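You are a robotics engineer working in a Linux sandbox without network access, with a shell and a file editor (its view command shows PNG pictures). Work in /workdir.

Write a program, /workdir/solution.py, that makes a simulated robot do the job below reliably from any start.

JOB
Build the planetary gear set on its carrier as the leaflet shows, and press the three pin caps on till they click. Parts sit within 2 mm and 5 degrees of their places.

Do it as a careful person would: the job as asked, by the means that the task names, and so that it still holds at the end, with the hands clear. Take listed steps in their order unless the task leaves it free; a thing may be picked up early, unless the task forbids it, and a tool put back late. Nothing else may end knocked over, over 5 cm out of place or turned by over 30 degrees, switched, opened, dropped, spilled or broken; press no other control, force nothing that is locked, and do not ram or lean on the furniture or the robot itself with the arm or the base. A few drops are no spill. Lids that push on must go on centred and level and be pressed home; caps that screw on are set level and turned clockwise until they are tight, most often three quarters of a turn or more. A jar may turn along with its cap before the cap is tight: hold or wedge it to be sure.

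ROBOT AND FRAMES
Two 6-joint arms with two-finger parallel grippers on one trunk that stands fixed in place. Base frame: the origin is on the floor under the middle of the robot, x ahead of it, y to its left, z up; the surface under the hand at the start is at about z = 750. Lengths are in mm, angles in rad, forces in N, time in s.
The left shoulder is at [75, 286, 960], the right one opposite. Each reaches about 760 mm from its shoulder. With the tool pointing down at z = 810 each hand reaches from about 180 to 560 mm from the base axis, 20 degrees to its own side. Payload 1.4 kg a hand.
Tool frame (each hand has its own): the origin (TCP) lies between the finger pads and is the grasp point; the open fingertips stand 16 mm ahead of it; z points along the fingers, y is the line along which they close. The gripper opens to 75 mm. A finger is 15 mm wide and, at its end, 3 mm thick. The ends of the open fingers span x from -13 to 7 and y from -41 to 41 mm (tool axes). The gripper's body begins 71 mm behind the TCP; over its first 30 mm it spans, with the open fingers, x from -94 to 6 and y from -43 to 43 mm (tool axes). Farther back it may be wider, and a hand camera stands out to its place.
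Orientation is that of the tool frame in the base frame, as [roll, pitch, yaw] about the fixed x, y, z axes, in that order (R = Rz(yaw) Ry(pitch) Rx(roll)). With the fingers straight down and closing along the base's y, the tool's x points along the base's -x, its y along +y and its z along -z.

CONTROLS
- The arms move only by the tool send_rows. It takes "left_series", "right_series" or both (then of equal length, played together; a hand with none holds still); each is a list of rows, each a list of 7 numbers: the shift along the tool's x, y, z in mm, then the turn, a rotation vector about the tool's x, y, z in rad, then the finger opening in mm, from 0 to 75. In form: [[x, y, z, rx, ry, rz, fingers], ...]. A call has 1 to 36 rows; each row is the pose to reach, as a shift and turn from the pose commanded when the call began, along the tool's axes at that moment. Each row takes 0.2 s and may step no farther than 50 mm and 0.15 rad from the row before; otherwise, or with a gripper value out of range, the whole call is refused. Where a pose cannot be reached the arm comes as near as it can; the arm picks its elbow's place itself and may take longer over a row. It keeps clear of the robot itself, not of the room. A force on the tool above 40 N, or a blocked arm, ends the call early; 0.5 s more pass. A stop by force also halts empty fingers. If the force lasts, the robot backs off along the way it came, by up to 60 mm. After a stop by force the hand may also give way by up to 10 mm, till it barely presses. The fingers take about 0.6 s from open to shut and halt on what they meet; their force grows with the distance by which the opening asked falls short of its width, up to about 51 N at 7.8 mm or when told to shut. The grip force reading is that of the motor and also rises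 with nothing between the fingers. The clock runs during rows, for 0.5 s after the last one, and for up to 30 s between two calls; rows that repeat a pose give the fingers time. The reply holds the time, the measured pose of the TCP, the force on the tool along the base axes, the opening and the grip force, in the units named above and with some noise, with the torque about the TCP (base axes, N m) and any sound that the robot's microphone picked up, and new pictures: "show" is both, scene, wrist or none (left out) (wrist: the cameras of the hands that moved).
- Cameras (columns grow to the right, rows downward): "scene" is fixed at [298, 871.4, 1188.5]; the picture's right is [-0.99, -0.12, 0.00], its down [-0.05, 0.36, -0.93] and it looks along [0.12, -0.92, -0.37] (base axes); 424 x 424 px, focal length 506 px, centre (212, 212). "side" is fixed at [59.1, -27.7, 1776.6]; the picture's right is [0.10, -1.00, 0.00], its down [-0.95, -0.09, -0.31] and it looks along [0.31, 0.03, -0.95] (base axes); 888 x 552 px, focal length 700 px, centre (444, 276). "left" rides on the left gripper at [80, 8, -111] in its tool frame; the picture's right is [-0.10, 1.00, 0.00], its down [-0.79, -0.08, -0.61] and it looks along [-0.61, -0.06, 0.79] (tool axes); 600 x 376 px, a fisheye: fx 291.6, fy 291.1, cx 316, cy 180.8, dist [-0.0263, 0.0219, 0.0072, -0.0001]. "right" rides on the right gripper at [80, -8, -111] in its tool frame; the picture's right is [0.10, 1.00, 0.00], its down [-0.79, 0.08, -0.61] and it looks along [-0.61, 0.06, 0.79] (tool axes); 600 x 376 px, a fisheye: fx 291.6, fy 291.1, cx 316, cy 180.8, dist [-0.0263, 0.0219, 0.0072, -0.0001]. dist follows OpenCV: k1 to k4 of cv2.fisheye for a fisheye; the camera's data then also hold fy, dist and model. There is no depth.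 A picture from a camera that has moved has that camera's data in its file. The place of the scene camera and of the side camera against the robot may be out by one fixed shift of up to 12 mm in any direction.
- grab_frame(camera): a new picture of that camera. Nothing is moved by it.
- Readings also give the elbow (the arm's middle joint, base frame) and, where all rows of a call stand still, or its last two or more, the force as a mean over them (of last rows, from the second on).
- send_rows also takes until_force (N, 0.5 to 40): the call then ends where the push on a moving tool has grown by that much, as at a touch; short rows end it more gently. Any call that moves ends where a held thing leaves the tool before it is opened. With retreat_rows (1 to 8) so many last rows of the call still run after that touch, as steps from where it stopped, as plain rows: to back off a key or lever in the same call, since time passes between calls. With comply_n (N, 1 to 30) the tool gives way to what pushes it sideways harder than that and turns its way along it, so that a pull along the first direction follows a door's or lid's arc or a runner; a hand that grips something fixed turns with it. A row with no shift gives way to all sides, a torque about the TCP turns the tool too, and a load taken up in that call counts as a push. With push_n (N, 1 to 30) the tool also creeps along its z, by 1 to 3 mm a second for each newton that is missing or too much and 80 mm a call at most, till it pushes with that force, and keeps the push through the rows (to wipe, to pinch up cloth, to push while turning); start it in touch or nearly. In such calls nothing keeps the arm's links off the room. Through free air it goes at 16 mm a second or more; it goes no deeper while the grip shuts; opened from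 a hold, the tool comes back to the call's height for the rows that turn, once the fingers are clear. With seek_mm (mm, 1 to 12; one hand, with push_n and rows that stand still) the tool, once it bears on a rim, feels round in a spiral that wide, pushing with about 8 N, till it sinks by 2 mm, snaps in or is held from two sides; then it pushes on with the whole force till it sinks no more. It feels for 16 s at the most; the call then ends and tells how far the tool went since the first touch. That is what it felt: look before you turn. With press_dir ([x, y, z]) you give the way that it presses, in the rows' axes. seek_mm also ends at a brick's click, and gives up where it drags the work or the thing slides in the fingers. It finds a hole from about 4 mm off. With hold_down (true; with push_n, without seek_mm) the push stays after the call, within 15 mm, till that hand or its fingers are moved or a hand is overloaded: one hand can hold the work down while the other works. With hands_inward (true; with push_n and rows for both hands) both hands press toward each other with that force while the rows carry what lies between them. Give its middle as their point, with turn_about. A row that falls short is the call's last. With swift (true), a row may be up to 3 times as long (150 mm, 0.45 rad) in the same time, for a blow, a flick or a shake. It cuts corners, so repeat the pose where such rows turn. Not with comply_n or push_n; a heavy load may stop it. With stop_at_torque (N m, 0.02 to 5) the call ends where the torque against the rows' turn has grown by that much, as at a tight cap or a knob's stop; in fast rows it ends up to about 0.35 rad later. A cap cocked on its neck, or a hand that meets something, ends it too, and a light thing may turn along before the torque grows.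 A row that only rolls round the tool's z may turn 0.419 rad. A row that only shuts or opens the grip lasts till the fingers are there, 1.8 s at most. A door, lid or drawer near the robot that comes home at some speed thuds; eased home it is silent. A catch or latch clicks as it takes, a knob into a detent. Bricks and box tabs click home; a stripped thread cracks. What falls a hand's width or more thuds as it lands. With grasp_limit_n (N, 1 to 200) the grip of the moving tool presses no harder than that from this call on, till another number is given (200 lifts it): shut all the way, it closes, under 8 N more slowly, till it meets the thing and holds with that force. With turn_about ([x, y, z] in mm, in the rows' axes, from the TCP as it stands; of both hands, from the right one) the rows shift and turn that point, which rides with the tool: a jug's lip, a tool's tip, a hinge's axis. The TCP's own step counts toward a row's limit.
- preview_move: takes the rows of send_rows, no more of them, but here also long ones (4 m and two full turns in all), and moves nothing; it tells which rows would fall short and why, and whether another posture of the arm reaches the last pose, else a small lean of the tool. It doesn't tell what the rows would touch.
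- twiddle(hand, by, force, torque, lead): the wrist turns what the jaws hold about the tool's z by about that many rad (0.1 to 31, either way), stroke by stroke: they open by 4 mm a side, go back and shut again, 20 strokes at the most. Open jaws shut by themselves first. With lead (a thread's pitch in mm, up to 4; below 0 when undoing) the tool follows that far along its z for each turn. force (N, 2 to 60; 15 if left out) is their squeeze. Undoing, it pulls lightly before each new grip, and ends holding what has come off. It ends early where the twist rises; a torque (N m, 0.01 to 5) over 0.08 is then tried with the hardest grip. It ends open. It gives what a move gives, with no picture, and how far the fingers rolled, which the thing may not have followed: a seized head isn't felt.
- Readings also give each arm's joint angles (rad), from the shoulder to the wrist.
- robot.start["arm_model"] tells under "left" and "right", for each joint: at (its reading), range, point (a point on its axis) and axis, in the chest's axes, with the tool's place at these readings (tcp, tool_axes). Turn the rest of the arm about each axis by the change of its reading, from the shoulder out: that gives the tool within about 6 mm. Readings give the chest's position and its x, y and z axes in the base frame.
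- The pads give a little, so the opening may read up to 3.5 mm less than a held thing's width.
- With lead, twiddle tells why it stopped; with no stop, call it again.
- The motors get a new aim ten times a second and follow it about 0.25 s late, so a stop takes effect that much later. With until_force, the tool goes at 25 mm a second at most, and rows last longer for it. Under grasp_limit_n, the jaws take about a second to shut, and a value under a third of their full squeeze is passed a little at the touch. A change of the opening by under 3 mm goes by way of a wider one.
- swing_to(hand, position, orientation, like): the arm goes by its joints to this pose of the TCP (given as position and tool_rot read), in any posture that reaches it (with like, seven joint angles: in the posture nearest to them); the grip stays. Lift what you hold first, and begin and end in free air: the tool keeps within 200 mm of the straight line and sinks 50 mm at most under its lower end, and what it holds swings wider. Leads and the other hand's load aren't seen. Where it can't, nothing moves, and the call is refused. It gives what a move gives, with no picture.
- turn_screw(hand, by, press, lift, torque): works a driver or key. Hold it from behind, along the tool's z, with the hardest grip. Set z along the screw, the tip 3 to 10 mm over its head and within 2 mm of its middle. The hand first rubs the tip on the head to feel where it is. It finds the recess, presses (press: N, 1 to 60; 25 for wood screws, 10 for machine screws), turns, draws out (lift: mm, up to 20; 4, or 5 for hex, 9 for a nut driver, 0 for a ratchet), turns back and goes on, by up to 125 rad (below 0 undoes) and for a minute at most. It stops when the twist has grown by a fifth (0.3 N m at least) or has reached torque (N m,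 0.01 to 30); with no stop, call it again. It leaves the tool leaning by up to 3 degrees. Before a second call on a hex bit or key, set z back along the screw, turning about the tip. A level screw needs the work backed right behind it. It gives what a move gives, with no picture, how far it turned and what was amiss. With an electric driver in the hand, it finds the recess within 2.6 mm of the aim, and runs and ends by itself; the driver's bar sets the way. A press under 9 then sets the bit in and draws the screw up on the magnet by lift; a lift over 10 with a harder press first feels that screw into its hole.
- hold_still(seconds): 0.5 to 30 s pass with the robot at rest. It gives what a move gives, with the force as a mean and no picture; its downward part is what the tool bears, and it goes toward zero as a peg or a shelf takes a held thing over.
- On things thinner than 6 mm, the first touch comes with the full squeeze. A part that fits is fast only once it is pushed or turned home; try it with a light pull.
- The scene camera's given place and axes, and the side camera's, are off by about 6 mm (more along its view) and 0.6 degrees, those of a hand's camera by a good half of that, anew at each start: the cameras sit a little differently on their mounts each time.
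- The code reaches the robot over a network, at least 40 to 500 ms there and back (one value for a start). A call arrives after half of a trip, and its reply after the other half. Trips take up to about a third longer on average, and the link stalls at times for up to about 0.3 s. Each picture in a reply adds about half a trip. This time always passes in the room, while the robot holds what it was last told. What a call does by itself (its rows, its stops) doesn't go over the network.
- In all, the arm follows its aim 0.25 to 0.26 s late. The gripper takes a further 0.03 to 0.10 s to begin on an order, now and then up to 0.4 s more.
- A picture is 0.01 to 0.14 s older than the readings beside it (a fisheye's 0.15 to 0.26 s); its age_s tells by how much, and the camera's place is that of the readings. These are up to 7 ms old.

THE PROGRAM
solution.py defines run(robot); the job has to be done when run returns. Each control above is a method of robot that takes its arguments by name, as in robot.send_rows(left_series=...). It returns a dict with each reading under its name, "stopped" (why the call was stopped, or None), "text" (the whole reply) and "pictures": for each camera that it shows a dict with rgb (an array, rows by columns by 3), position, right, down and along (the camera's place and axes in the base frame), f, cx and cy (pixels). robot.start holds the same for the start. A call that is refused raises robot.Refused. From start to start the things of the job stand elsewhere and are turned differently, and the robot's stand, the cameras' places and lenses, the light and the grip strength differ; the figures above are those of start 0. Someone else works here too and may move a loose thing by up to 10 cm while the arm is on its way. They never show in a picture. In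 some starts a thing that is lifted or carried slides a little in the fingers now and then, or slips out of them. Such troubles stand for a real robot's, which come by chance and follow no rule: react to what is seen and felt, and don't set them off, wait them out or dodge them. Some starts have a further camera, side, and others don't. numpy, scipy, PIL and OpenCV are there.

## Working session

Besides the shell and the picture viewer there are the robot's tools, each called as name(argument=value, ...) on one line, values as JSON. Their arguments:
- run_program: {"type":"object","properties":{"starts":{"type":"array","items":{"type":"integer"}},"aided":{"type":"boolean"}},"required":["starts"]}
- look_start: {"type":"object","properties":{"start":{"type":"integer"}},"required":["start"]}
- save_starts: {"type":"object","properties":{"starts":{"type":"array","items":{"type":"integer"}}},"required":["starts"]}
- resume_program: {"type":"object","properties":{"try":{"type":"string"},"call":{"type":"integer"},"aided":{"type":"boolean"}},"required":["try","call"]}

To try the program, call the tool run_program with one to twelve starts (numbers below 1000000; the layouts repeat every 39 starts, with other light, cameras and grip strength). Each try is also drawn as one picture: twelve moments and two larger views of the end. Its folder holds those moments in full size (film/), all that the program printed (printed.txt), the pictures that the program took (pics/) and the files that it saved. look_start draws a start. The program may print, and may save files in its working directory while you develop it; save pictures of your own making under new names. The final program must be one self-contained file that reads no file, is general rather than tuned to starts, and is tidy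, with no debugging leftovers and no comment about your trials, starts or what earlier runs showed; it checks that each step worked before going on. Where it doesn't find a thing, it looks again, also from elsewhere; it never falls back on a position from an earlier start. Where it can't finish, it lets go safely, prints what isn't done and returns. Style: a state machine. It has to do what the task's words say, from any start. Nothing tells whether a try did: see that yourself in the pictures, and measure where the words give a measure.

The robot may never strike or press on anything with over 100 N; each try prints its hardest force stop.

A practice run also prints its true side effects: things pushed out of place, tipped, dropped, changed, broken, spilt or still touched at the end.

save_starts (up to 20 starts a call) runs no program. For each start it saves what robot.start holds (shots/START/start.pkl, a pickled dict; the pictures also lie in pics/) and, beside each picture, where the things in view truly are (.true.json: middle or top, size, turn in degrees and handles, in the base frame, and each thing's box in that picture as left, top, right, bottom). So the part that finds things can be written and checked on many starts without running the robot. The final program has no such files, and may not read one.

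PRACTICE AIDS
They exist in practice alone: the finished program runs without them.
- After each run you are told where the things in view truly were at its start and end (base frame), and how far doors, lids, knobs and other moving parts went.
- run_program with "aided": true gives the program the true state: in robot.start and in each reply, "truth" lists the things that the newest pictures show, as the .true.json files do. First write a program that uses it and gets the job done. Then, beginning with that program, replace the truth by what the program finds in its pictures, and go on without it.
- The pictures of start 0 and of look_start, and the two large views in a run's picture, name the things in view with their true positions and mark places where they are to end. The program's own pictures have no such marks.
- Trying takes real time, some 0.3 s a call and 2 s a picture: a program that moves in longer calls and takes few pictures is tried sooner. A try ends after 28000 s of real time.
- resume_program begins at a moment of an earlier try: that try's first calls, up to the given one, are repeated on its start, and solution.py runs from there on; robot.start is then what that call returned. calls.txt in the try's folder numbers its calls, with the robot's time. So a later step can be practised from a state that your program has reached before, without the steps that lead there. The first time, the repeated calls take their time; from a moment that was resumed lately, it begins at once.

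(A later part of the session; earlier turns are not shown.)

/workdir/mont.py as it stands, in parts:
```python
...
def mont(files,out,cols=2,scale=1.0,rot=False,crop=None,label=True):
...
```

View /workdir/v/a.png

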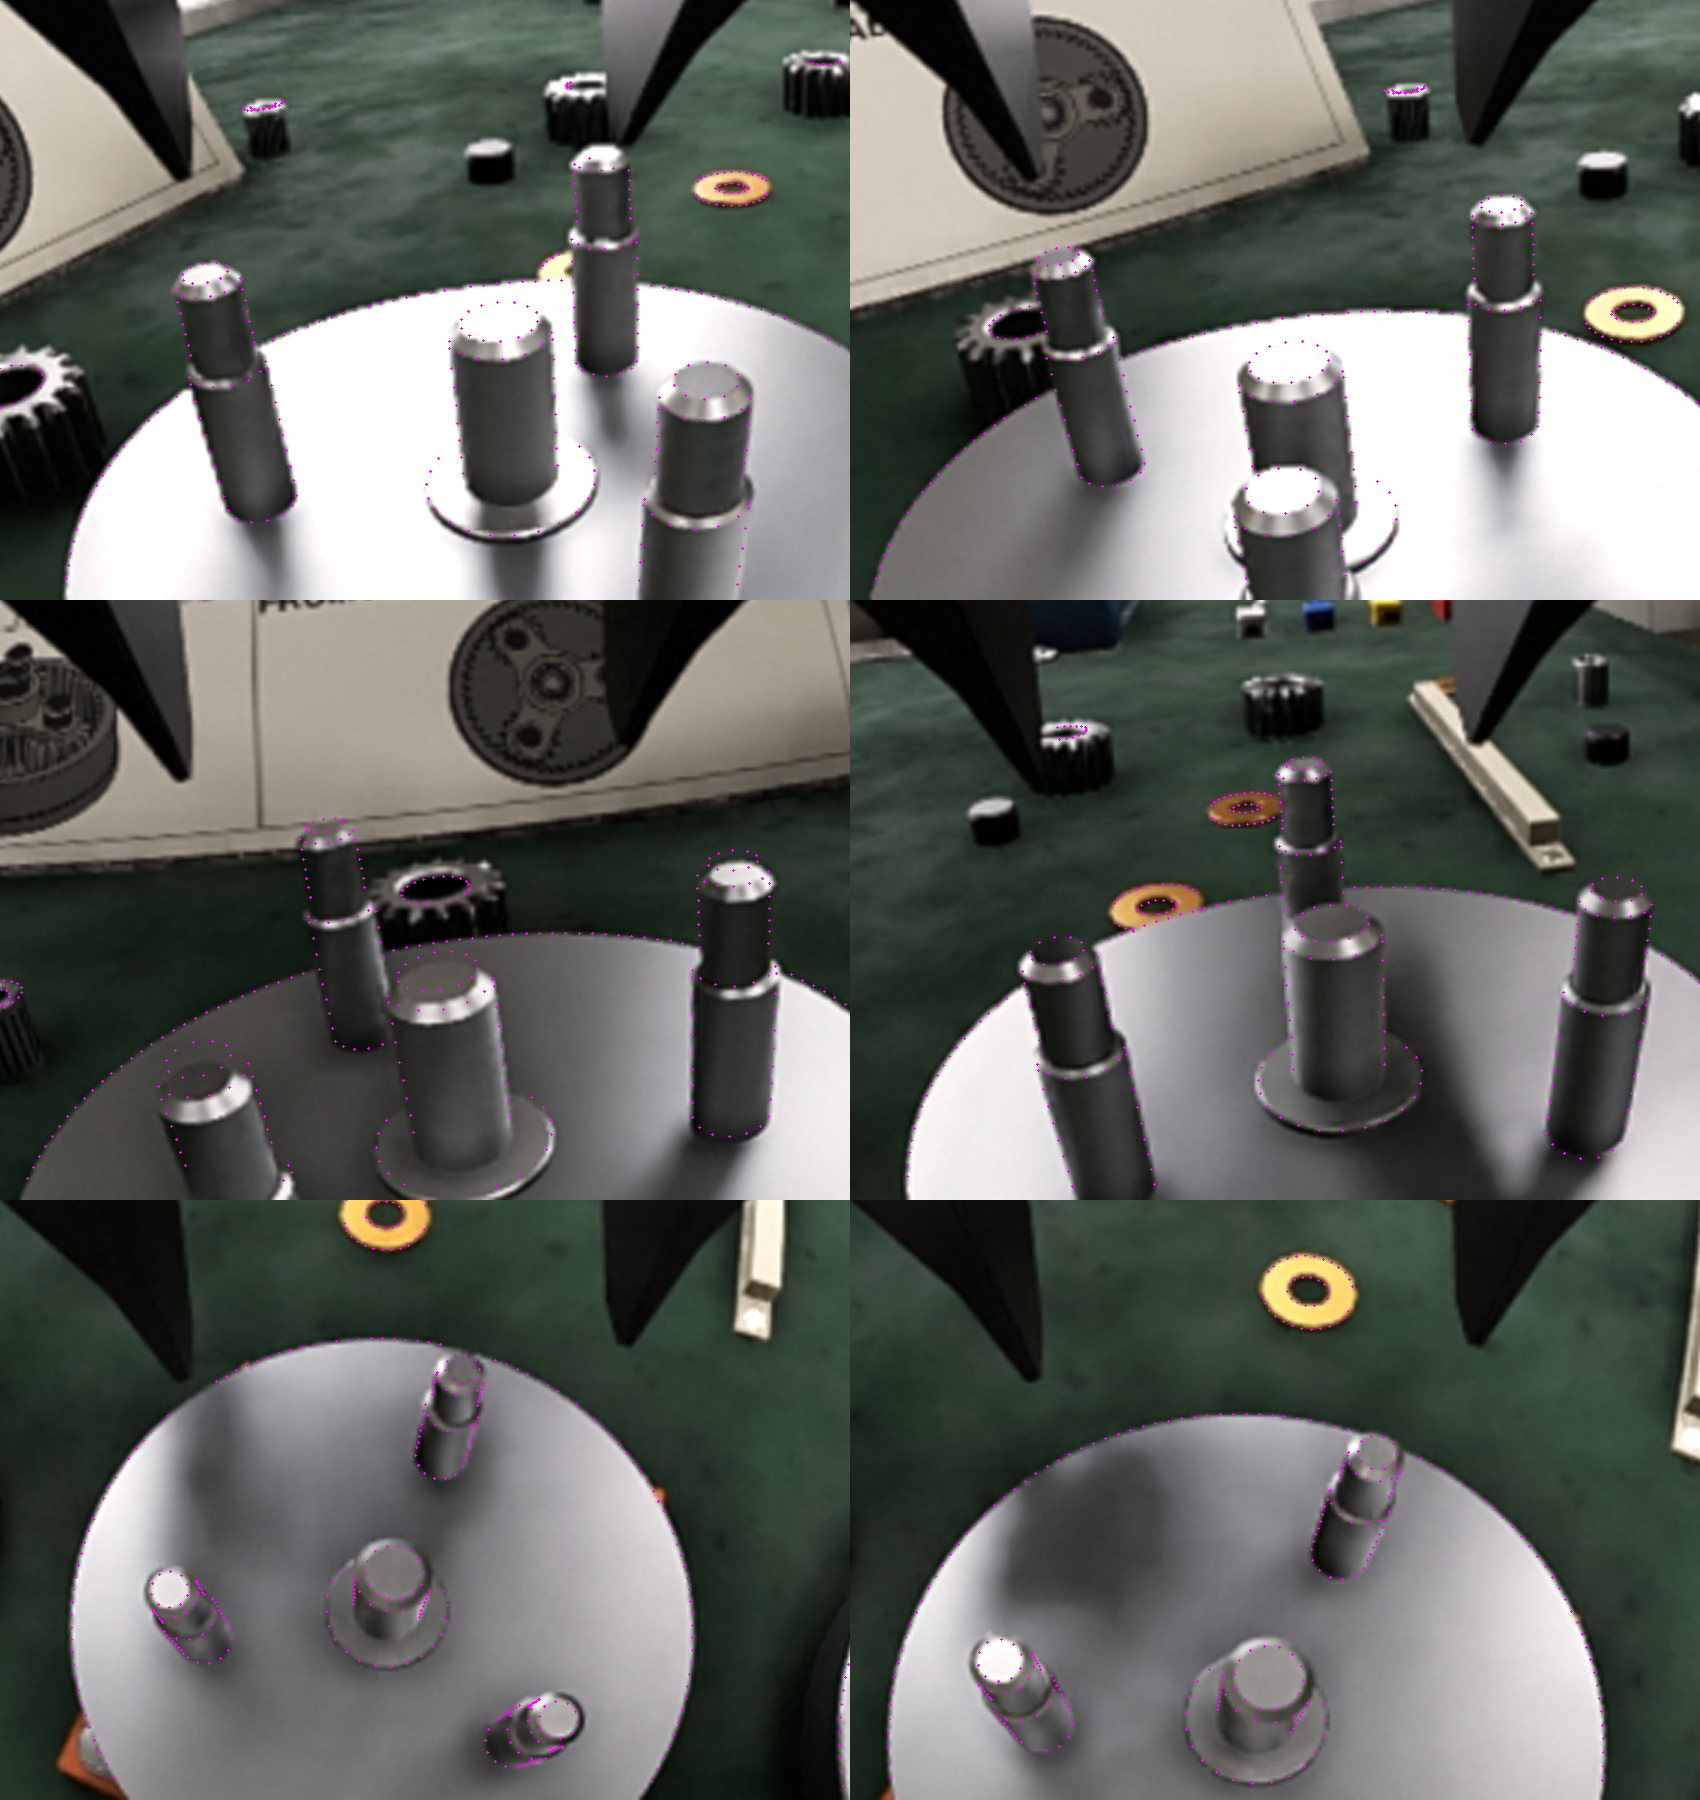

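```bash
cd /workdir; ls; cat dev.py; cat explib.py; cat mont.py
```

```text
ba.py
body.py
dev.py
explib.py
mont.py
pics
runs
shots
solution.py
start0
v
import numpy as np, cv2, json, glob, pickle
from scipy.spatial.transform import Rotation as Ro
from mont import mont
np.set_printoptions(precision=2,suppress=True,linewidth=170)
def loadpic(f):
    f=f.replace('.png','')
    j=json.load(open(f+'.json')); j['rgb']=cv2.imread(f+'.png')[...,::-1].copy()
    return j
def camRT(j):
    R=np.array([j['right'],j['down'],j['along']],float).T
    u,_,vt=np.linalg.svd(R); return u@vt,np.array(j['position'],float)
def projc(j,X):
    X=np.asarray(X,float)
    if j.get('model')!='fisheye':
        return np.stack([j['cx']+j['f']*X[...,0]/X[...,2],j['cy']+j['f']*X[...,1]/X[...,2]],-1)
    r=np.hypot(X[...,0],X[...,1])+1e-12; t=np.arctan2(r,X[...,2]); k=j['dist']; t2=t*t
    td=t*(1+t2*(k[0]+t2*(k[1]+t2*(k[2]+t2*k[3]))))
    return np.stack([j['cx']+j['f']*td*X[...,0]/r,j['cy']+j['fy']*td*X[...,1]/r],-1)
def proj(j,P,RT=None):
    R,T=RT or camRT(j); return projc(j,(np.asarray(P,float)-T)@R)
def truth(s):
    th={}
    for f in glob.glob(f'/workdir/shots/{s%39}/pics/*.true.json'):
        for t in json.load(open(f))['things']: th[(t['name'],tuple(t['centre']))]=t
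    return list(th.values())
def circ(c,r,n=60):
    a=np.arange(n)*2*np.pi/n
    return np.asarray(c,float)+r*np.stack([np.cos(a),np.sin(a),0*a],-1)
class Kin:
    def __init__(s,st,h):
        m=st['arm_model'][h]; k=[0,1,3,4,5,6]; s.k=k
        s.a=np.array(m['axis'])[k]; s.a/=np.linalg.norm(s.a,axis=1)[:,None]
        s.pt=np.array(m['point'])[k]+[0,0,960]; s.at=np.array(m['at'])[k]; s.tcp=np.array(m['tcp'])+[0,0,960]
        u,_,vt=np.linalg.svd(np.array(m['tool_axes']).T); s.R0=u@vt; s.rng=np.array(m['range'])[k]
    def fk(s,q,jac=False):
        R=np.eye(3);t=np.zeros(3);A=[];P=[]
        for a,p,d in zip(s.a,s.pt,q-s.at):
            A.append(R@a);P.append(t+R@p)
            r=cv2.Rodrigues(a*d)[0]; t=t+R@(p-r@p);R=R@r
        p=t+R@s.tcp
        if jac:
            A=np.array(A); return p,R@s.R0,np.vstack([np.cross(A,p-np.array(P)).T,A.T])
        return p,R@s.R0
    def ik(s,p,R,q):
        q=np.array(q,float)
        for i in range(30):
            p0,R0,J=s.fk(q,True); e=np.r_[p-p0,Ro.from_matrix(R@R0.T).as_rotvec()]
            d=np.linalg.solve(J,e); q+=d/max(1,abs(d).max()/.3)
            if abs(d).max()<1e-6:break
        return q
    def read(s,o,h):
        return s.ik(np.array(o[h+'_position']),Ro.from_euler('xyz',o[h+'_tool_rot']).as_matrix(),np.array(o[h+'_joint angles'])[s.k])
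from scipy.optimize import least_squares
def samp(img,uv):
    uv=np.asarray(uv,np.float32); sh=uv.shape[:-1]; n=int(np.prod(sh)); w=min(n,4000); pad=(-n)%w
    m=np.concatenate([uv.reshape(-1,2),np.zeros((pad,2),np.float32)]).reshape(-1,w,2)
    o=cv2.remap(img,m,None,cv2.INTER_LINEAR,borderMode=cv2.BORDER_REPLICATE)
    return o.reshape(n+pad,-1)[:n].reshape(*sh,*img.shape[2:])
def edges(img,uv,nrm,L,pol=None):
    t=np.arange(-L-1,L+1.01,.5); tg=np.stack([-nrm[:,1],nrm[:,0]],1)
    p=sum(samp(img,uv[:,None]+t[None,:,None]*nrm[:,None]+k*tg[:,None]) for k in(-1,0,1))/3
    g=(p[:,2:]-p[:,:-2]); t=t[1:-1]
    m=np.linalg.norm(g,axis=2)
    if pol is not None: m=m*((np.sign(g.sum(2))*pol[:,None])>=0)
    i=np.argmax((m*np.exp(-.5*(t/L)**2))[:,1:-1],1)+1; k=np.arange(len(uv))
    a,b,c=m[k,i-1],m[k,i],m[k,i+1]
    ok=(b>=a)&(b>=c)
    return t[i]+.5*np.clip(.5*(a-c)/np.minimum(a-2*b+c,-1e-6),-1,1),b*ok
def gmask(h):
    # pixels covered by the open gripper
    m=np.zeros((376,600),np.uint8)
    if h=='left': P=[(243,148),(254,152),(256,305),(392,305),(384,140),(392,132),(480,222),(508,270),(450,376),(200,376),(180,320),(140,272),(150,250)]
    else: P=[(236,136),(246,140),(246,305),(374,305),(378,152),(388,148),(482,250),(490,272),(430,376),(170,376),(118,272),(150,220)]
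    cv2.fillPoly(m,[np.array(P)],1); m[290:]=1
    return cv2.dilate(m,np.ones((7,7)))>0
def pert(RT,x):
    return RT[0]@cv2.Rodrigues(np.array(x[:3],float))[0],RT[1]+x[3:6]
ZD=776.
def scene_circles(s):
    C=[]
    for t in truth(s):
        x,y=t['centre'][:2]; n=t['name']; z=t['foot_top_z'][1]
        if t['tilt']: continue
        if n=='pinion washer': C+=[(x,y,z-.5,12,-1),(x,y,z-.5,5.3,1)]
        if n=='needle bearing': C+=[(x,y,z,8,-1),(x,y,z,5.3,1)]
        if n=='planet pinion': C+=[(x,y,z,8.3,1)]
        if n=='ring gear': C+=[(x,y,z,57,-1)]
        if n=='carrier spider': C+=[(x,y,z,15,0),(x,y,z,11.5,1)]
        if n=='planet carrier': C+=[(x,y,ZD,58,-1)]
    return C
def fitcam(j,h,C,verbose=False):
    img=j['rgb'].astype(np.float32); RT=camRT(j); gm=gmask(h).astype(np.float32)
    P=[];Tn=[];pol=[]
    for x,y,z,r,pl in C:
        n=int(max(16,r*2.5)); c=circ([x,y,z],r,n); P.append(c); Tn.append((c-[x,y,z])/r); pol+= [pl]*n
    P=np.vstack(P);Tn=np.vstack(Tn);pol=np.array(pol)
    def vis(uv,RT): return (uv[:,0]>20)&(uv[:,0]<580)&(uv[:,1]>4)&(uv[:,1]<370)&(samp(gm,uv)<.1)&(np.linalg.norm(P-RT[1],axis=1)<420)&(np.hypot(uv[:,0]-316,uv[:,1]-181)<295)
    g=cv2.GaussianBlur(np.sqrt(img[...,0]),(0,0),2.)
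    best=None
    for rz in np.radians(np.arange(-6,6.1,1.5)):
        r=pert(RT,np.array([0,0,rz,0,0,0])); 
        for rx in np.radians(np.arange(-8,8.1,.6)):
            for ry in np.radians(np.arange(-6,6.1,.6)):
                r=pert(RT,np.array([rx,ry,rz,0,0,0])); u=proj(j,P[::2]+Tn[::2]*pol[::2,None]*1.5,r); 
                v=(u[:,1]>0)&(u[:,1]<280)&(u[:,0]>0)&(u[:,0]<599)
                sc=(samp(g,u)-6)[v].sum()
                if best is None or sc>best[0]: best=(sc,r)
    RT=best[1]
    for L in (9,7,5,4,3,2,2):
        uv=proj(j,P,RT); v=vis(uv,RT)
        tg=proj(j,P+.1*np.cross([0,0,1],Tn),RT)-uv; n=np.stack([tg[:,1],-tg[:,0]],1); n/=np.linalg.norm(n,axis=1)[:,None]
        n*=np.sign(((proj(j,P+.1*Tn,RT)-uv)*n).sum(1))[:,None]
        d,w=edges(img,uv[v],n[v],L,pol[v]); k=w>15; tgt=(uv[v]+d[:,None]*n[v])[k]
        f=lambda x: np.r_[((proj(j,P[v][k],pert(RT,x))-tgt)*n[v][k]).sum(1),x[3:]/20]
        r=least_squares(f,np.zeros(6),loss='cauchy',f_scale=L/5,x_scale=[.003]*3+[1]*3); RT=pert(RT,r.x)
    res=r.fun[:-3]
    cov=np.linalg.inv(r.jac.T@r.jac)
    return RT,np.median(abs(res)),len(res),np.sqrt(np.diag(cov)),uv[v]
import numpy as np, cv2, pickle, os, time
from scipy.spatial.transform import Rotation as Ro
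np.set_printoptions(precision=2,suppress=True,linewidth=170)
LOG=[]
def Rdown(yaw=0,pitch=0,roll=0):
    return Ro.from_euler('z',yaw).as_matrix()@Ro.from_euler('y',-pitch).as_matrix()@Ro.from_euler('x',roll).as_matrix()@np.diag([-1.,1,-1])
class Arm:
    def __init__(s,robot,h):
        s.r=robot;s.h=h;st=robot.start
        s.p=np.array(st[h+'_position']);s.R=Ro.from_euler('xyz',st[h+'_tool_rot']).as_matrix();s.w=st[h+'_width']
    def rows(s,rows,tag='',**kw):
        o=s.r.send_rows(**{s.h+'_series':[[float(x) for x in r] for r in rows]},**kw)
        r=rows[-1]; s.p=s.p+s.R@np.array(r[:3]); s.R=s.R@Ro.from_rotvec(r[3:6]).as_matrix(); s.w=r[6]
        Rm=Ro.from_euler('xyz',o[s.h+'_tool_rot']).as_matrix()
        if 'now the measured' in o['text'] or 'out of reach' in o['text']: s.p=np.array(o[s.h+'_position']);s.R=Rm;print('RESYNC',o['text'][-300:])
        print(len(LOG),tag,s.h,'cmd',s.p,'err',np.round(o[s.h+'_position']-s.p,1),np.round(np.degrees(Ro.from_matrix(Rm@s.R.T).as_rotvec()),2),'F',o[s.h+'_contact_force'],'w',o[s.h+'_width'],o[s.h+'_grasp_force'],o['stopped'])
        LOG.append(dict(h=s.h,p=s.p.copy(),R=s.R.copy(),o=o,tag=tag))
        return o
    def go(s,p,R=None,w=None,step=30,hold=1,**kw):
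        R=s.R if R is None else R; w=s.w if w is None else w
        d=s.R.T@(np.array(p)-s.p); rv=Ro.from_matrix(s.R.T@R).as_rotvec()
        n=int(max(1,np.ceil(np.linalg.norm(d)/step),np.ceil(np.linalg.norm(rv)/.12)))
        rows=[[*(d*k/n),*(rv*k/n),w] for k in range(1,n+1)]
        rows+=[rows[-1]]*hold
        return s.rows(rows,**kw)
    def cam(s,c,R,**kw):
        return s.go(np.array(c)-R@np.array([80,8 if s.h=='left' else -8,-111.]),R,**kw)
def save(): pickle.dump(LOG,open('log.pkl','wb'))
import cv2,numpy as np,sys
def mont(files,out,cols=2,scale=1.0,rot=False,crop=None,label=True):
    im=[]
    for f in files:
        i=cv2.imread(f) if isinstance(f,str) else f
        if crop: i=i[crop[1]:crop[3],crop[0]:crop[2]]
        if rot: i=i[::-1,::-1]
        i=cv2.resize(np.ascontiguousarray(i),None,fx=scale,fy=scale,interpolation=cv2.INTER_CUBIC if scale>=1 else cv2.INTER_AREA)
        if label and isinstance(f,str): cv2.putText(i,f.split('/')[-1][:-4],(3,14),0,0.5,(0,255,255),1)
        im.append(i)
    h=max(i.shape[0] for i in im);w=max(i.shape[1] for i in im)
    im=[cv2.copyMakeBorder(i,0,h-i.shape[0],0,w-i.shape[1],0) for i in im]
    while len(im)%cols: im.append(np.zeros_like(im[0]))
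    cv2.imwrite(out,np.vstack([np.hstack(im[i:i+cols]) for i in range(0,len(im),cols)]))
```

```bash
cd /workdir; cat ba.py; cat body.py; cat /tmp/ov.py; ls runs; cat shots/0/pics/000_side.true.json | head -c 3000
```

```text
from dev import *
from scipy.sparse import lil_matrix
L4=pickle.load(open('runs/004_start11/log.pkl','rb'));L5=pickle.load(open('runs/005_start11/log.pkl','rb'))
pics=[(L4[i]['o']['pictures'][L4[i]['h']],L4[i]['h']) for i in [1,3,6,9,12,15,17]+list(range(82,112))]+[(L5[i]['o']['pictures']['left'],'left') for i in (2,10,26,58,74,90)]
G=dict(ZD=776,RD=58,RP=33,A=-90,r1=4,c1=1.3,ZS=799,r2=5,r3=6.5,ZP=806,c3=1.3,r4=11,ZC=778,wo=12,wi=5.3,bo=7.8,bi=5.3,pi=8.3,ro=57,ZT=815)
T=[t for t in truth(11) if t['name'] in('pinion washer','needle bearing','planet pinion','ring gear')]
for i,t in enumerate(T): G[f'x{i}'],G[f'y{i}']=t['centre'][:2]
keys=list(G); g0=np.array([G[k] for k in keys],float)
def model(g,cam):
    g=dict(zip(keys,g)); P=[];N=[];pol=[];occ=[]
    def circle(x,y,z,r,p,n,part=None):
        a=np.arange(n)*2*np.pi/n+np.arctan2(cam[1]-y,cam[0]-x)
        if part=='near': a=a[np.cos(a-a[0])>.2]
        if part=='far': a=a[np.cos(a-a[0])<-.2]
        u=np.stack([np.cos(a),np.sin(a),0*a],1); P.append([x,y,z]+r*u);N.append(np.cross([0,0,1],u));pol.extend([p]*len(a))
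    def side(x,y,z0,z1,r,n):
        d=np.hypot(cam[0]-x,cam[1]-y);a0=np.arctan2(cam[1]-y,cam[0]-x)
        for s in(-1,1):
            a=a0+s*np.arccos(min(1,r/d)); P.append(np.stack([np.full(n,x+r*np.cos(a)),np.full(n,y+r*np.sin(a)),np.linspace(z0,z1,n)],1));N.append(np.tile([0,0,-s],(n,1)));pol.extend([0]*n)
    circle(395,15,g['ZD'],g['RD'],-1,150)
    for k in range(3):
        a=np.radians(g['A']+120*k);x=395+g['RP']*np.cos(a);y=15+g['RP']*np.sin(a)
        circle(x,y,g['ZT'],g['r1']-g['c1'],0,10); side(x,y,g['ZS']+2,812,g['r1'],6); side(x,y,g['ZD']+2,g['ZS']-2,g['r2'],8); circle(x,y,g['ZD'],g['r2'],1,14,'near'); circle(x,y,g['ZS']-.5,g['r2'],0,14,'near')
        circle(x,y,g['ZT']-g['c1'],g['r1'],0,14,'near')
        occ+=[(x,y,g['r1']-.8,814),(x,y,g['r2']-.8,g['ZS']-1)]
    circle(395,15,g['ZP'],g['r3']-g['c3'],0,14);circle(395,15,g['ZP']-g['c3'],g['r3'],0,14,'near');side(395,15,g['ZC']+2,g['ZP']-3,g['r3'],8);circle(395,15,g['ZC'],g['r4'],0,24);occ.append((395,15,g['r3']-.8,g['ZP']-1));occ.append((395,15,57,g['ZD']-1))
    for i,t in enumerate(T):
        x,y=g[f'x{i}'],g[f'y{i}'];n=t['name']
        if n=='pinion washer': circle(x,y,752,g['wo'],-1,30,'far');circle(x,y,750.3,g['wo'],-1,30,'near');circle(x,y,752,g['wi'],1,16,'near');circle(x,y,750.3,g['wi'],1,16,'far')
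        if n=='needle bearing': circle(x,y,770,g['bo'],-1,20);circle(x,y,769.5,g['bi'],1,16)
        if n=='planet pinion': circle(x,y,769.5,g['pi'],1,20)
        if n=='ring gear': circle(x,y,769,g['ro'],-1,120)
    return np.vstack(P),np.vstack(N),np.array(pol),occ
def hidden(P,cam,occ,grow=0):
    h=np.zeros(len(P),bool);d=cam-P
    for x,y,r,z in occ:
        tm=np.clip((z-P[:,2])/d[:,2],0,1);w=np.array([x,y])-P[:,:2]
        t=np.clip((w*d[:,:2]).sum(1)/(d[:,:2]**2).sum(1),0,tm)
        h|=(P[:,2]<z)&(np.linalg.norm(w-t[:,None]*d[:,:2],axis=1)<r+np.where(np.linalg.norm(w,axis=1)>r+3,grow,0))
    return h
if __name__=='__main__':
    C=scene_circles(11);RT=[fitcam(j,h,C)[0] for j,h in pics];g=g0.copy()
    for Ls in (6,5,4,3,3,2,2,2,1.5,1.5):
        ng=len(g);H=np.zeros((ng+6*len(pics),)*2);b=np.zeros(len(H));allr=[];ims=[]
        for k,(j,h) in enumerate(pics):
            cam=RT[k][1];P,N,pol,occ=model(g,cam);uv=proj(j,P,RT[k]);tg=proj(j,P+.1*N,RT[k])-uv;n=np.stack([-tg[:,1],tg[:,0]],1);n/=np.linalg.norm(n,axis=1)[:,None]
            v=(uv[:,0]>20)&(uv[:,0]<580)&(uv[:,1]>4)&(uv[:,1]<370)&(samp(gmask(h).astype(np.float32),uv)<.1)&(np.linalg.norm(P-cam,axis=1)<350)&(np.hypot(uv[:,0]-316,uv[:,1]-181)<295)&~hidden(P,cam,occ,2)
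            d,w=edges(j['rgb'].astype(np.float32),uv[v],n[v],Ls,pol[v]);w=(w>15)/(1+(d/(Ls/4))**2)
            J=np.zeros((v.sum(),len(H)))
            for i in range(ng):
                e=g.copy();e[i]+=.01;J[:,i]=((proj(j,model(e,cam)[0][v],RT[k])-uv[v])*n[v]).sum(1)/.01
            for i in range(6):
                e=np.zeros(6);e[i]=1e-4;J[:,ng+6*k+i]=((proj(j,P[v],pert(RT[k],e))-uv[v])*n[v]).sum(1)/1e-4
            H+=J.T@(J*w[:,None]);b+=J.T@(w*d);allr+=list(d[w>0])
            im=cv2.resize(j['rgb'][...,::-1],None,fx=3,fy=3,interpolation=cv2.INTER_CUBIC)
            for u in uv[v]: cv2.circle(im,tuple(int(round(x*3+1)) for x in u),1,(255,0,255),-1)
            ims.append(im)
        pr=np.array([10 if k[0] in'xy' else 1e4 if k in('ZT',) else .1 for k in keys]);H[:ng,:ng]+=np.diag(pr);b[:ng]+=pr*(g0-g);H+=np.eye(len(H))*1e-4
        x=np.linalg.solve(H,b);g+=x[:ng];RT=[pert(r,x[ng+6*k:ng+6*k+6]) for k,r in enumerate(RT)]
        print(Ls,np.median(np.abs(allr)),{k:round(float(v),2) for k,v in zip(keys,g) if k[0] not in 'xy'})
    print((g-g0)[20:]);pickle.dump((g,RT),open('/tmp/ba.pkl','wb'))
    mont([i[:600,500:1350] for i in ims[1:7]],'v/a.png',2,1,True)
def run(robot):
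    t0=time.time()
    L=Arm(robot,'left');Rr=Arm(robot,'right')
    S=dict(show='wrist')
    Rr.go([300,-400,1000],Rdown())
    R=Rdown(-.6,.15);P=np.array([400,10,850.])
    L.go(P+[0,0,60],R); L.go(P,R,**S,tag='p0')
    for k in range(3):
        o=robot.hold_still(seconds=2); print(o['left_position'],o['left_tool_rot'],o['left_contact_force'])
    for ax in range(3):
        e=np.eye(3)[ax]
        for k,d in enumerate(list(range(1,9))+list(range(7,-9,-1))+list(range(-7,1))):
            L.go(P+e*d*1.25,R,tag=f'ax{ax}',**(S if k%2 else {}))
    rng=np.random.default_rng(1)
    for k in range(8):
        d=rng.normal(size=3)*15
        L.go(P+d,R); L.go(P,R,hold=3,tag='ret',**S)
    for k in range(6):
        d=rng.normal(size=3)*15
        L.go(P+d,R); L.go(P,R)
        rows=[]
        for i in range(16):
            a=(1-i/16)*(-1)**i; rows.append([5*a,5*a,5*a,0.01*a,0.01*a,0.01*a,75])
        L.rows(rows+[[0,0,0,0,0,0,75]]*2,tag='dither',**S)
    for w in (75,50,30,16,0):
        L.go([430,15,900],Rdown(0,0.6),w=w,hold=5,**S,tag='fingers')
    L.go([430,15,900],Rdown(0,0.2),w=75,hold=3)
    for name,c,h in (('bear',(453,122),20),('spider',(458,248),16),('sun',(298,291),46),('ring',(241,6),19)):
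        yaw=-.3 if name in('bear','spider') else -1.3
        u=np.array([np.cos(yaw),np.sin(yaw),0]);c=np.array([*c,750.])
        R=Rdown(yaw,.55)
        L.cam(c+[0,0,200]-u*50,R); L.cam(c+[0,0,h+80 if name!='sun' else 100]-u*65,R,**S,tag=name); L.cam(c+[0,0,200]-u*50,R)
        R=Rdown(yaw,0.1)
        L.cam(c+[0,0,220]-u*50,R); L.cam(c+[0,0,145]-u*(45 if name!='ring' else 65),R,**S,tag=name); L.cam(c+[0,0,220]-u*50,R)
    save(); print('real',time.time()-t0)
import json,glob,pickle,numpy as np
for s in range(39):
    th={}
    for f in glob.glob(f'shots/{s}/pics/*.true.json'):
        for t in json.load(open(f))['things']:
            th[(t['name'],tuple(t['centre']))]=t
    d=pickle.load(open(f'shots/{s}/start.pkl','rb'))
    print('START',s,list(d['pictures']),d['left_position'],d['right_position'],d['chest position'],len(th))
    by={}
    for (n,c),t in th.items(): by.setdefault(n,[]).append(t)
    for n in sorted(by): print('   ',n,[(tuple(int(x) for x in t['centre']),int(t['yaw']),t['tilt']) for t in by[n]],by[n][0]['size'],by[n][0]['foot_top_z'])
003_start0
004_start11
005_start11
{"time_s": 0.0, "things": [{"name": "pinion washer", "centre": [392.0, -83.0, 751.0], "size": [24.0, 24.0, 2.0], "yaw": -99.0, "tilt": 0, "foot_top_z": [750.0, 752.0], "box": [495, 270, 511, 286]}, {"name": "needle bearing", "centre": [504.0, -131.0, 760.0], "size": [16.0, 16.0, 20.0], "yaw": -38.0, "tilt": 0, "foot_top_z": [750.0, 770.0], "box": [533, 204, 545, 218]}, {"name": "planet pinion", "centre": [560.0, -246.0, 760.0], "size": [33.0, 33.0, 20.0], "yaw": -79.0, "tilt": 0, "foot_top_z": [750.0, 770.0], "box": [602, 174, 626, 191]}, {"name": "pinion washer", "centre": [463.0, -180.0, 751.0], "size": [24.0, 24.0, 2.0], "yaw": -120.0, "tilt": 0, "foot_top_z": [750.0, 752.0], "box":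 [561, 233, 576, 248]}, {"name": "needle bearing", "centre": [204.0, -126.0, 760.0], "size": [16.0, 16.0, 20.0], "yaw": -5.0, "tilt": 0, "foot_top_z": [750.0, 770.0], "box": [517, 396, 530, 409]}, {"name": "planet pinion", "centre": [211.0, -218.0, 760.0], "size": [33.0, 33.0, 20.0], "yaw": -166.0, "tilt": 0, "foot_top_z": [750.0, 770.0], "box": [575, 392, 601, 417]}, {"name": "pinion washer", "centre": [326.0, -234.0, 751.0], "size": [24.0, 24.0, 2.0], "yaw": -86.0, "tilt": 0, "foot_top_z": [750.0, 752.0], "box": [592, 321, 609, 337]}, {"name": "needle bearing", "centre": [500.0, 2.0, 760.0], "size": [16.0, 16.0, 20.0], "yaw": 76.0, "tilt": 0, "foot_top_z": [750.0, 770.0], "box": [449, 199, 459, 213]}, {"name": "planet pinion", "centre": [256.0, -78.0, 760.0], "size": [33.0, 33.0, 20.0], "yaw": -106.0, "tilt": 0, "foot_top_z": [750.0, 770.0], "box": [481, 352, 505, 377]}, {"name": "sun pinion", "centre": [239.0, 54.0, 773.0], "size": [40.0, 39.0, 46.0], "yaw": -108.0, "tilt": 0, "foot_top_z": [750.0, 796.0], "box": [388, 353, 415, 381]}, {"name": "ring gear", "centre": [416.0, 252.0, 759.0], "size": [114.0, 114.0, 19.0], "yaw": 133.0, "tilt": 0, "foot_top_z": [750.0, 769.0], "box": [291, 265, 316, 278]}, {"name": "carrier spider", "centre": [247.0, 291.0, 758.0], "size": [71.0, 78.0, 16.0], "yaw": 2.0, "tilt": 0, "foot_top_z": [750.0, 766.0], "box": [215, 324, 268, 372]}, {"name": "pin cap", "centre": [388.0, -160.0, 755.0], "size": [16.0, 16.0, 11.0], "yaw": 136.0, "tilt": 0, "foot_top_z": [750.0, 761.0], "box": [548, 279, 559, 291]}, {"name": "pin cap", "centre": [307.0, 70.0, 755.0], "size": [16.0, 16.0, 11.0], "yaw": -159.0, "tilt": 0, "foot_top_z": [750.0, 761.0], "box": [391, 315, 402, 327]}, {"name": "pin cap", "centre": [287.0, 125.0, 755.0], "size": [16.0, 16.0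, 11.0], "yaw": -6.0, "tilt": 0, "foot_top_z": [750.0, 761.0], "box": [357, 325, 365, 337]}, {"name": "planet carrier", "centre": [395.0, 65.0, 786.0], "size": [116.0, 116.0, 57.0], "yaw": -90.0, "tilt": 0, "foot_top_z": [758.0, 815.0], "box": [389, 240, 445, 300]}]}
```

View /workdir/start0/pics/000_side.png

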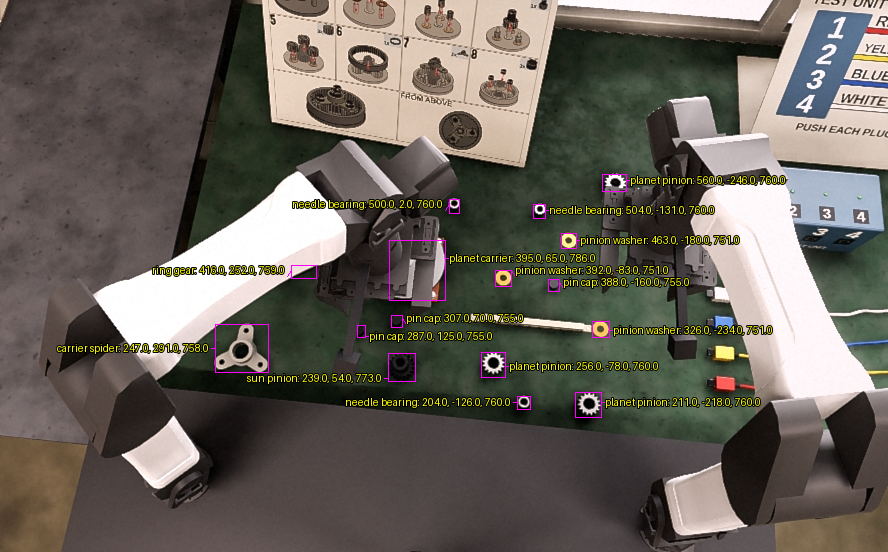

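View /workdir/start0/pics/000_left.png

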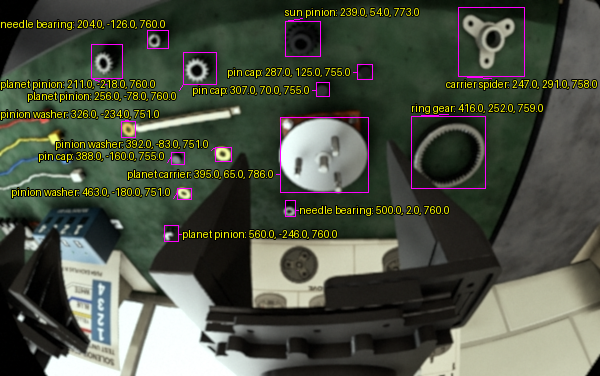

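```bash
cd /workdir; cat > /tmp/a.py <<'E'
from dev import *
L5=pickle.load(open('runs/005_start11/log.pkl','rb'))
ims=[]
for i in (2,133,134,135,136,137,140,143,146,149,152,155,158,161):
    j=L5[i]['o']['pictures']['left']; ims.append(j['rgb'][...,::-1].copy())
mont(ims[:6],'v/a.png',2,1.3)
mont(ims[6:],'v/b.png',2,1.3)
print(L5[2]['o']['text'])
print(L5[2]['o'].keys())
E
python3 - < /tmp/a.py; python3 /tmp/ov.py | head -30
```

```text
time: 5.6
left_position: [399.6, 7.7, 853.6]
left_tool_rot: [3.139, 0.155, 2.541]
left_contact_force: [0.9, -1.2, 0.2]
left_torque: [0.03, 0.01, 0.02]
left_width: 75.0
left_grasp_force: 0.1
left_joint angles: [0.707, 0.787, 0.0, 1.22, 0.981, 1.588, 0.106]
left_elbow: [217.0, 166.2, 1146.0]
right_position: [299.3, -401.2, 1000.9]
right_tool_rot: [-3.135, 0.004, 3.14]
right_contact_force: [-1.0, 0.7, -0.7]
right_torque: [-0.01, -0.02, -0.01]
right_width: 75.0
right_grasp_force: 0.1
right_joint angles: [-0.34, 0.106, 0.0, 1.628, 1.401, 1.576, -0.339]
right_elbow: [105.0, -316.0, 1222.8]
left joints allow a turn about the tool's z of: [2.094, -1.92]
chest position: [0.0, 0.1, 959.8]
chest axes: [[1.0, 0.0, 0.0], [0.0, 1.0, 0.0], [0.0, 0.0, 1.0]]
dict_keys(['stopped', 'text', 'time', 'left_position', 'left_tool_rot', 'left_contact_force', 'left_torque', 'left_width', 'left_grasp_force', 'left_joint angles', 'left_elbow', 'right_position', 'right_tool_rot', 'right_contact_force', 'right_torque', 'right_width', 'right_grasp_force', 'right_joint angles', 'right_elbow', "left joints allow a turn about the tool's z of", 'chest position', 'chest axes', 'pictures'])
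START 0 ['scene', 'right', 'left', 'side'] [263.9, 71.5, 986.5] [317.0, -233.6, 986.1] [-0.0, -0.1, 960.0] 16
    carrier spider [((247, 291, 758), 2, 0)] [71.0, 78.0, 16.0] [750.0, 766.0]
    needle bearing [((504, -131, 760), -38, 0), ((204, -126, 760), -5, 0), ((500, 2, 760), 76, 0)] [16.0, 16.0, 20.0] [750.0, 770.0]
    pin cap [((388, -160, 755), 136, 0), ((307, 70, 755), -159, 0), ((287, 125, 755), -6, 0)] [16.0, 16.0, 11.0] [750.0, 761.0]
    pinion washer [((392, -83, 751), -99, 0), ((463, -180, 751), -120, 0), ((326, -234, 751), -86, 0)] [24.0, 24.0, 2.0] [750.0, 752.0]
    planet carrier [((395, 65, 786), -90, 0)] [116.0, 116.0, 57.0] [758.0, 815.0]
    planet pinion [((560, -246, 760), -79, 0), ((211, -218, 760), -166, 0), ((256, -78, 760), -106, 0)] [33.0, 33.0, 20.0] [750.0, 770.0]
    ring gear [((416, 252, 759), 133, 0)] [114.0, 114.0, 19.0] [750.0, 769.0]
    sun pinion [((239, 54, 773), -108, 0)] [40.0, 39.0, 46.0] [750.0, 796.0]
START 1 ['scene', 'right', 'left', 'side'] [289.5, 166.8, 987.0] [263.5, -75.0, 986.2] [-0.0, -0.0, 960.1] 16
    carrier spider [((377, 409, 758), -174, 0)] [71.0, 78.0, 16.0] [750.0, 766.0]
    needle bearing [((311, 65, 760), -35, 0), ((356, 38, 760), 22, 0), ((511, -136, 760), 100, 0)] [16.0, 16.0, 20.0] [750.0, 770.0]
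    pin cap [((373, 148, 755), 6, 0), ((439, 80, 755), -22, 0), ((301, -77, 755), -168, 0)] [16.0, 16.0, 11.0] [750.0, 761.0]
    pinion washer [((380, 91, 751), -96, 0), ((474, 32, 751), -108, 0), ((371, -55, 751), -99, 0)] [24.0, 24.0, 2.0] [750.0, 752.0]
    planet carrier [((495, 165, 786), -90, 0)] [116.0, 116.0, 57.0] [758.0, 815.0]
    planet pinion [((611, 53, 760), -69, 0), ((517, -25, 760), -141, 0), ((351, 272, 760), -137, 0)] [33.0, 33.0, 20.0] [750.0, 770.0]
    ring gear [((584, 465, 759), 71, 0)] [114.0, 114.0, 19.0] [750.0, 769.0]
    sun pinion [((617, 186, 773), 122, 0)] [40.0, 39.0, 46.0] [750.0, 796.0]
START 2 ['scene', 'right', 'left', 'side'] [309.6, 127.4, 986.0] [293.5, -159.6, 986.3] [0.0, 0.0, 960.1] 16
    carrier spider [((255, 313, 758), 146, 0)] [71.0, 78.0, 16.0] [750.0, 766.0]
    needle bearing [((242, 85, 760), 22, 0), ((392, -33, 760), 60, 0), ((381, -219, 760), -109, 0)] [16.0, 16.0, 20.0] [750.0, 770.0]
    pin cap [((229, 22, 755), 37, 0), ((405, -174, 755), 25, 0), ((265, -120, 755), -172, 0)] [16.0, 16.0, 11.0] [750.0, 761.0]
    pinion washer [((368, -79, 751), -80, 0), ((244, -40, 751), -100, 0), ((342, -145, 751), -91, 0)] [24.0, 24.0, 2.0] [750.0, 752.0]
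    planet carrier [((395, 65, 786), -90, 0)] [116.0, 116.0, 57.0] [758.0, 815.0]
    planet pinion [((263, 141, 760), -129, 0), ((227, -205, 760), 82, 0), ((522, 52, 760), 84, 0)] [33.0, 33.0, 20.0] [750.0, 770.0]
    ring gear [((446, 236, 759), 97, 0)] [114.0, 114.0, 19.0] [750.0, 769.0]
    sun pinion [((516, 118, 773), -41, 0)] [40.0, 39.0, 46.0] [750.0, 796.0]
START 3 ['scene', 'right', 'left', 'side'] [287.1, 167.7, 1007.5] [277.7, -439.1, 984.1] [-0.1, -0.0, 960.1] 16
    carrier spider [((289, 295, 758), 116, 0)] [71.0, 78.0, 16.0] [750.0, 766.0]
    needle bearing [((262, 198, 760), 75, 0), ((351, 127, 760), -10, 0), ((270, -267, 760), 97, 0)] [16.0, 16.0, 20.0] [750.0, 770.0]Traceback (most recent call last):
  File "/tmp/ov.py", line 11, in <module>
    for n in sorted(by): print('   ',n,[(tuple(int(x) for x in t['centre']),int(t['yaw']),t['tilt']) for t in by[n]],by[n][0]['size'],by[n][0]['foot_top_z'])
                         ~~~~~^^^^^^^^^^^^^^^^^^^^^^^^^^^^^^^^^^^^^^^^^^^^^^^^^^^^^^^^^^^^^^^^^^^^^^^^^^^^^^^^^^^^^^^^^^^^^^^^^^^^^^^^^^^^^^^^^^^^^^^^^^^^^^^
BrokenPipeError: [Errno 32] Broken pipe
```

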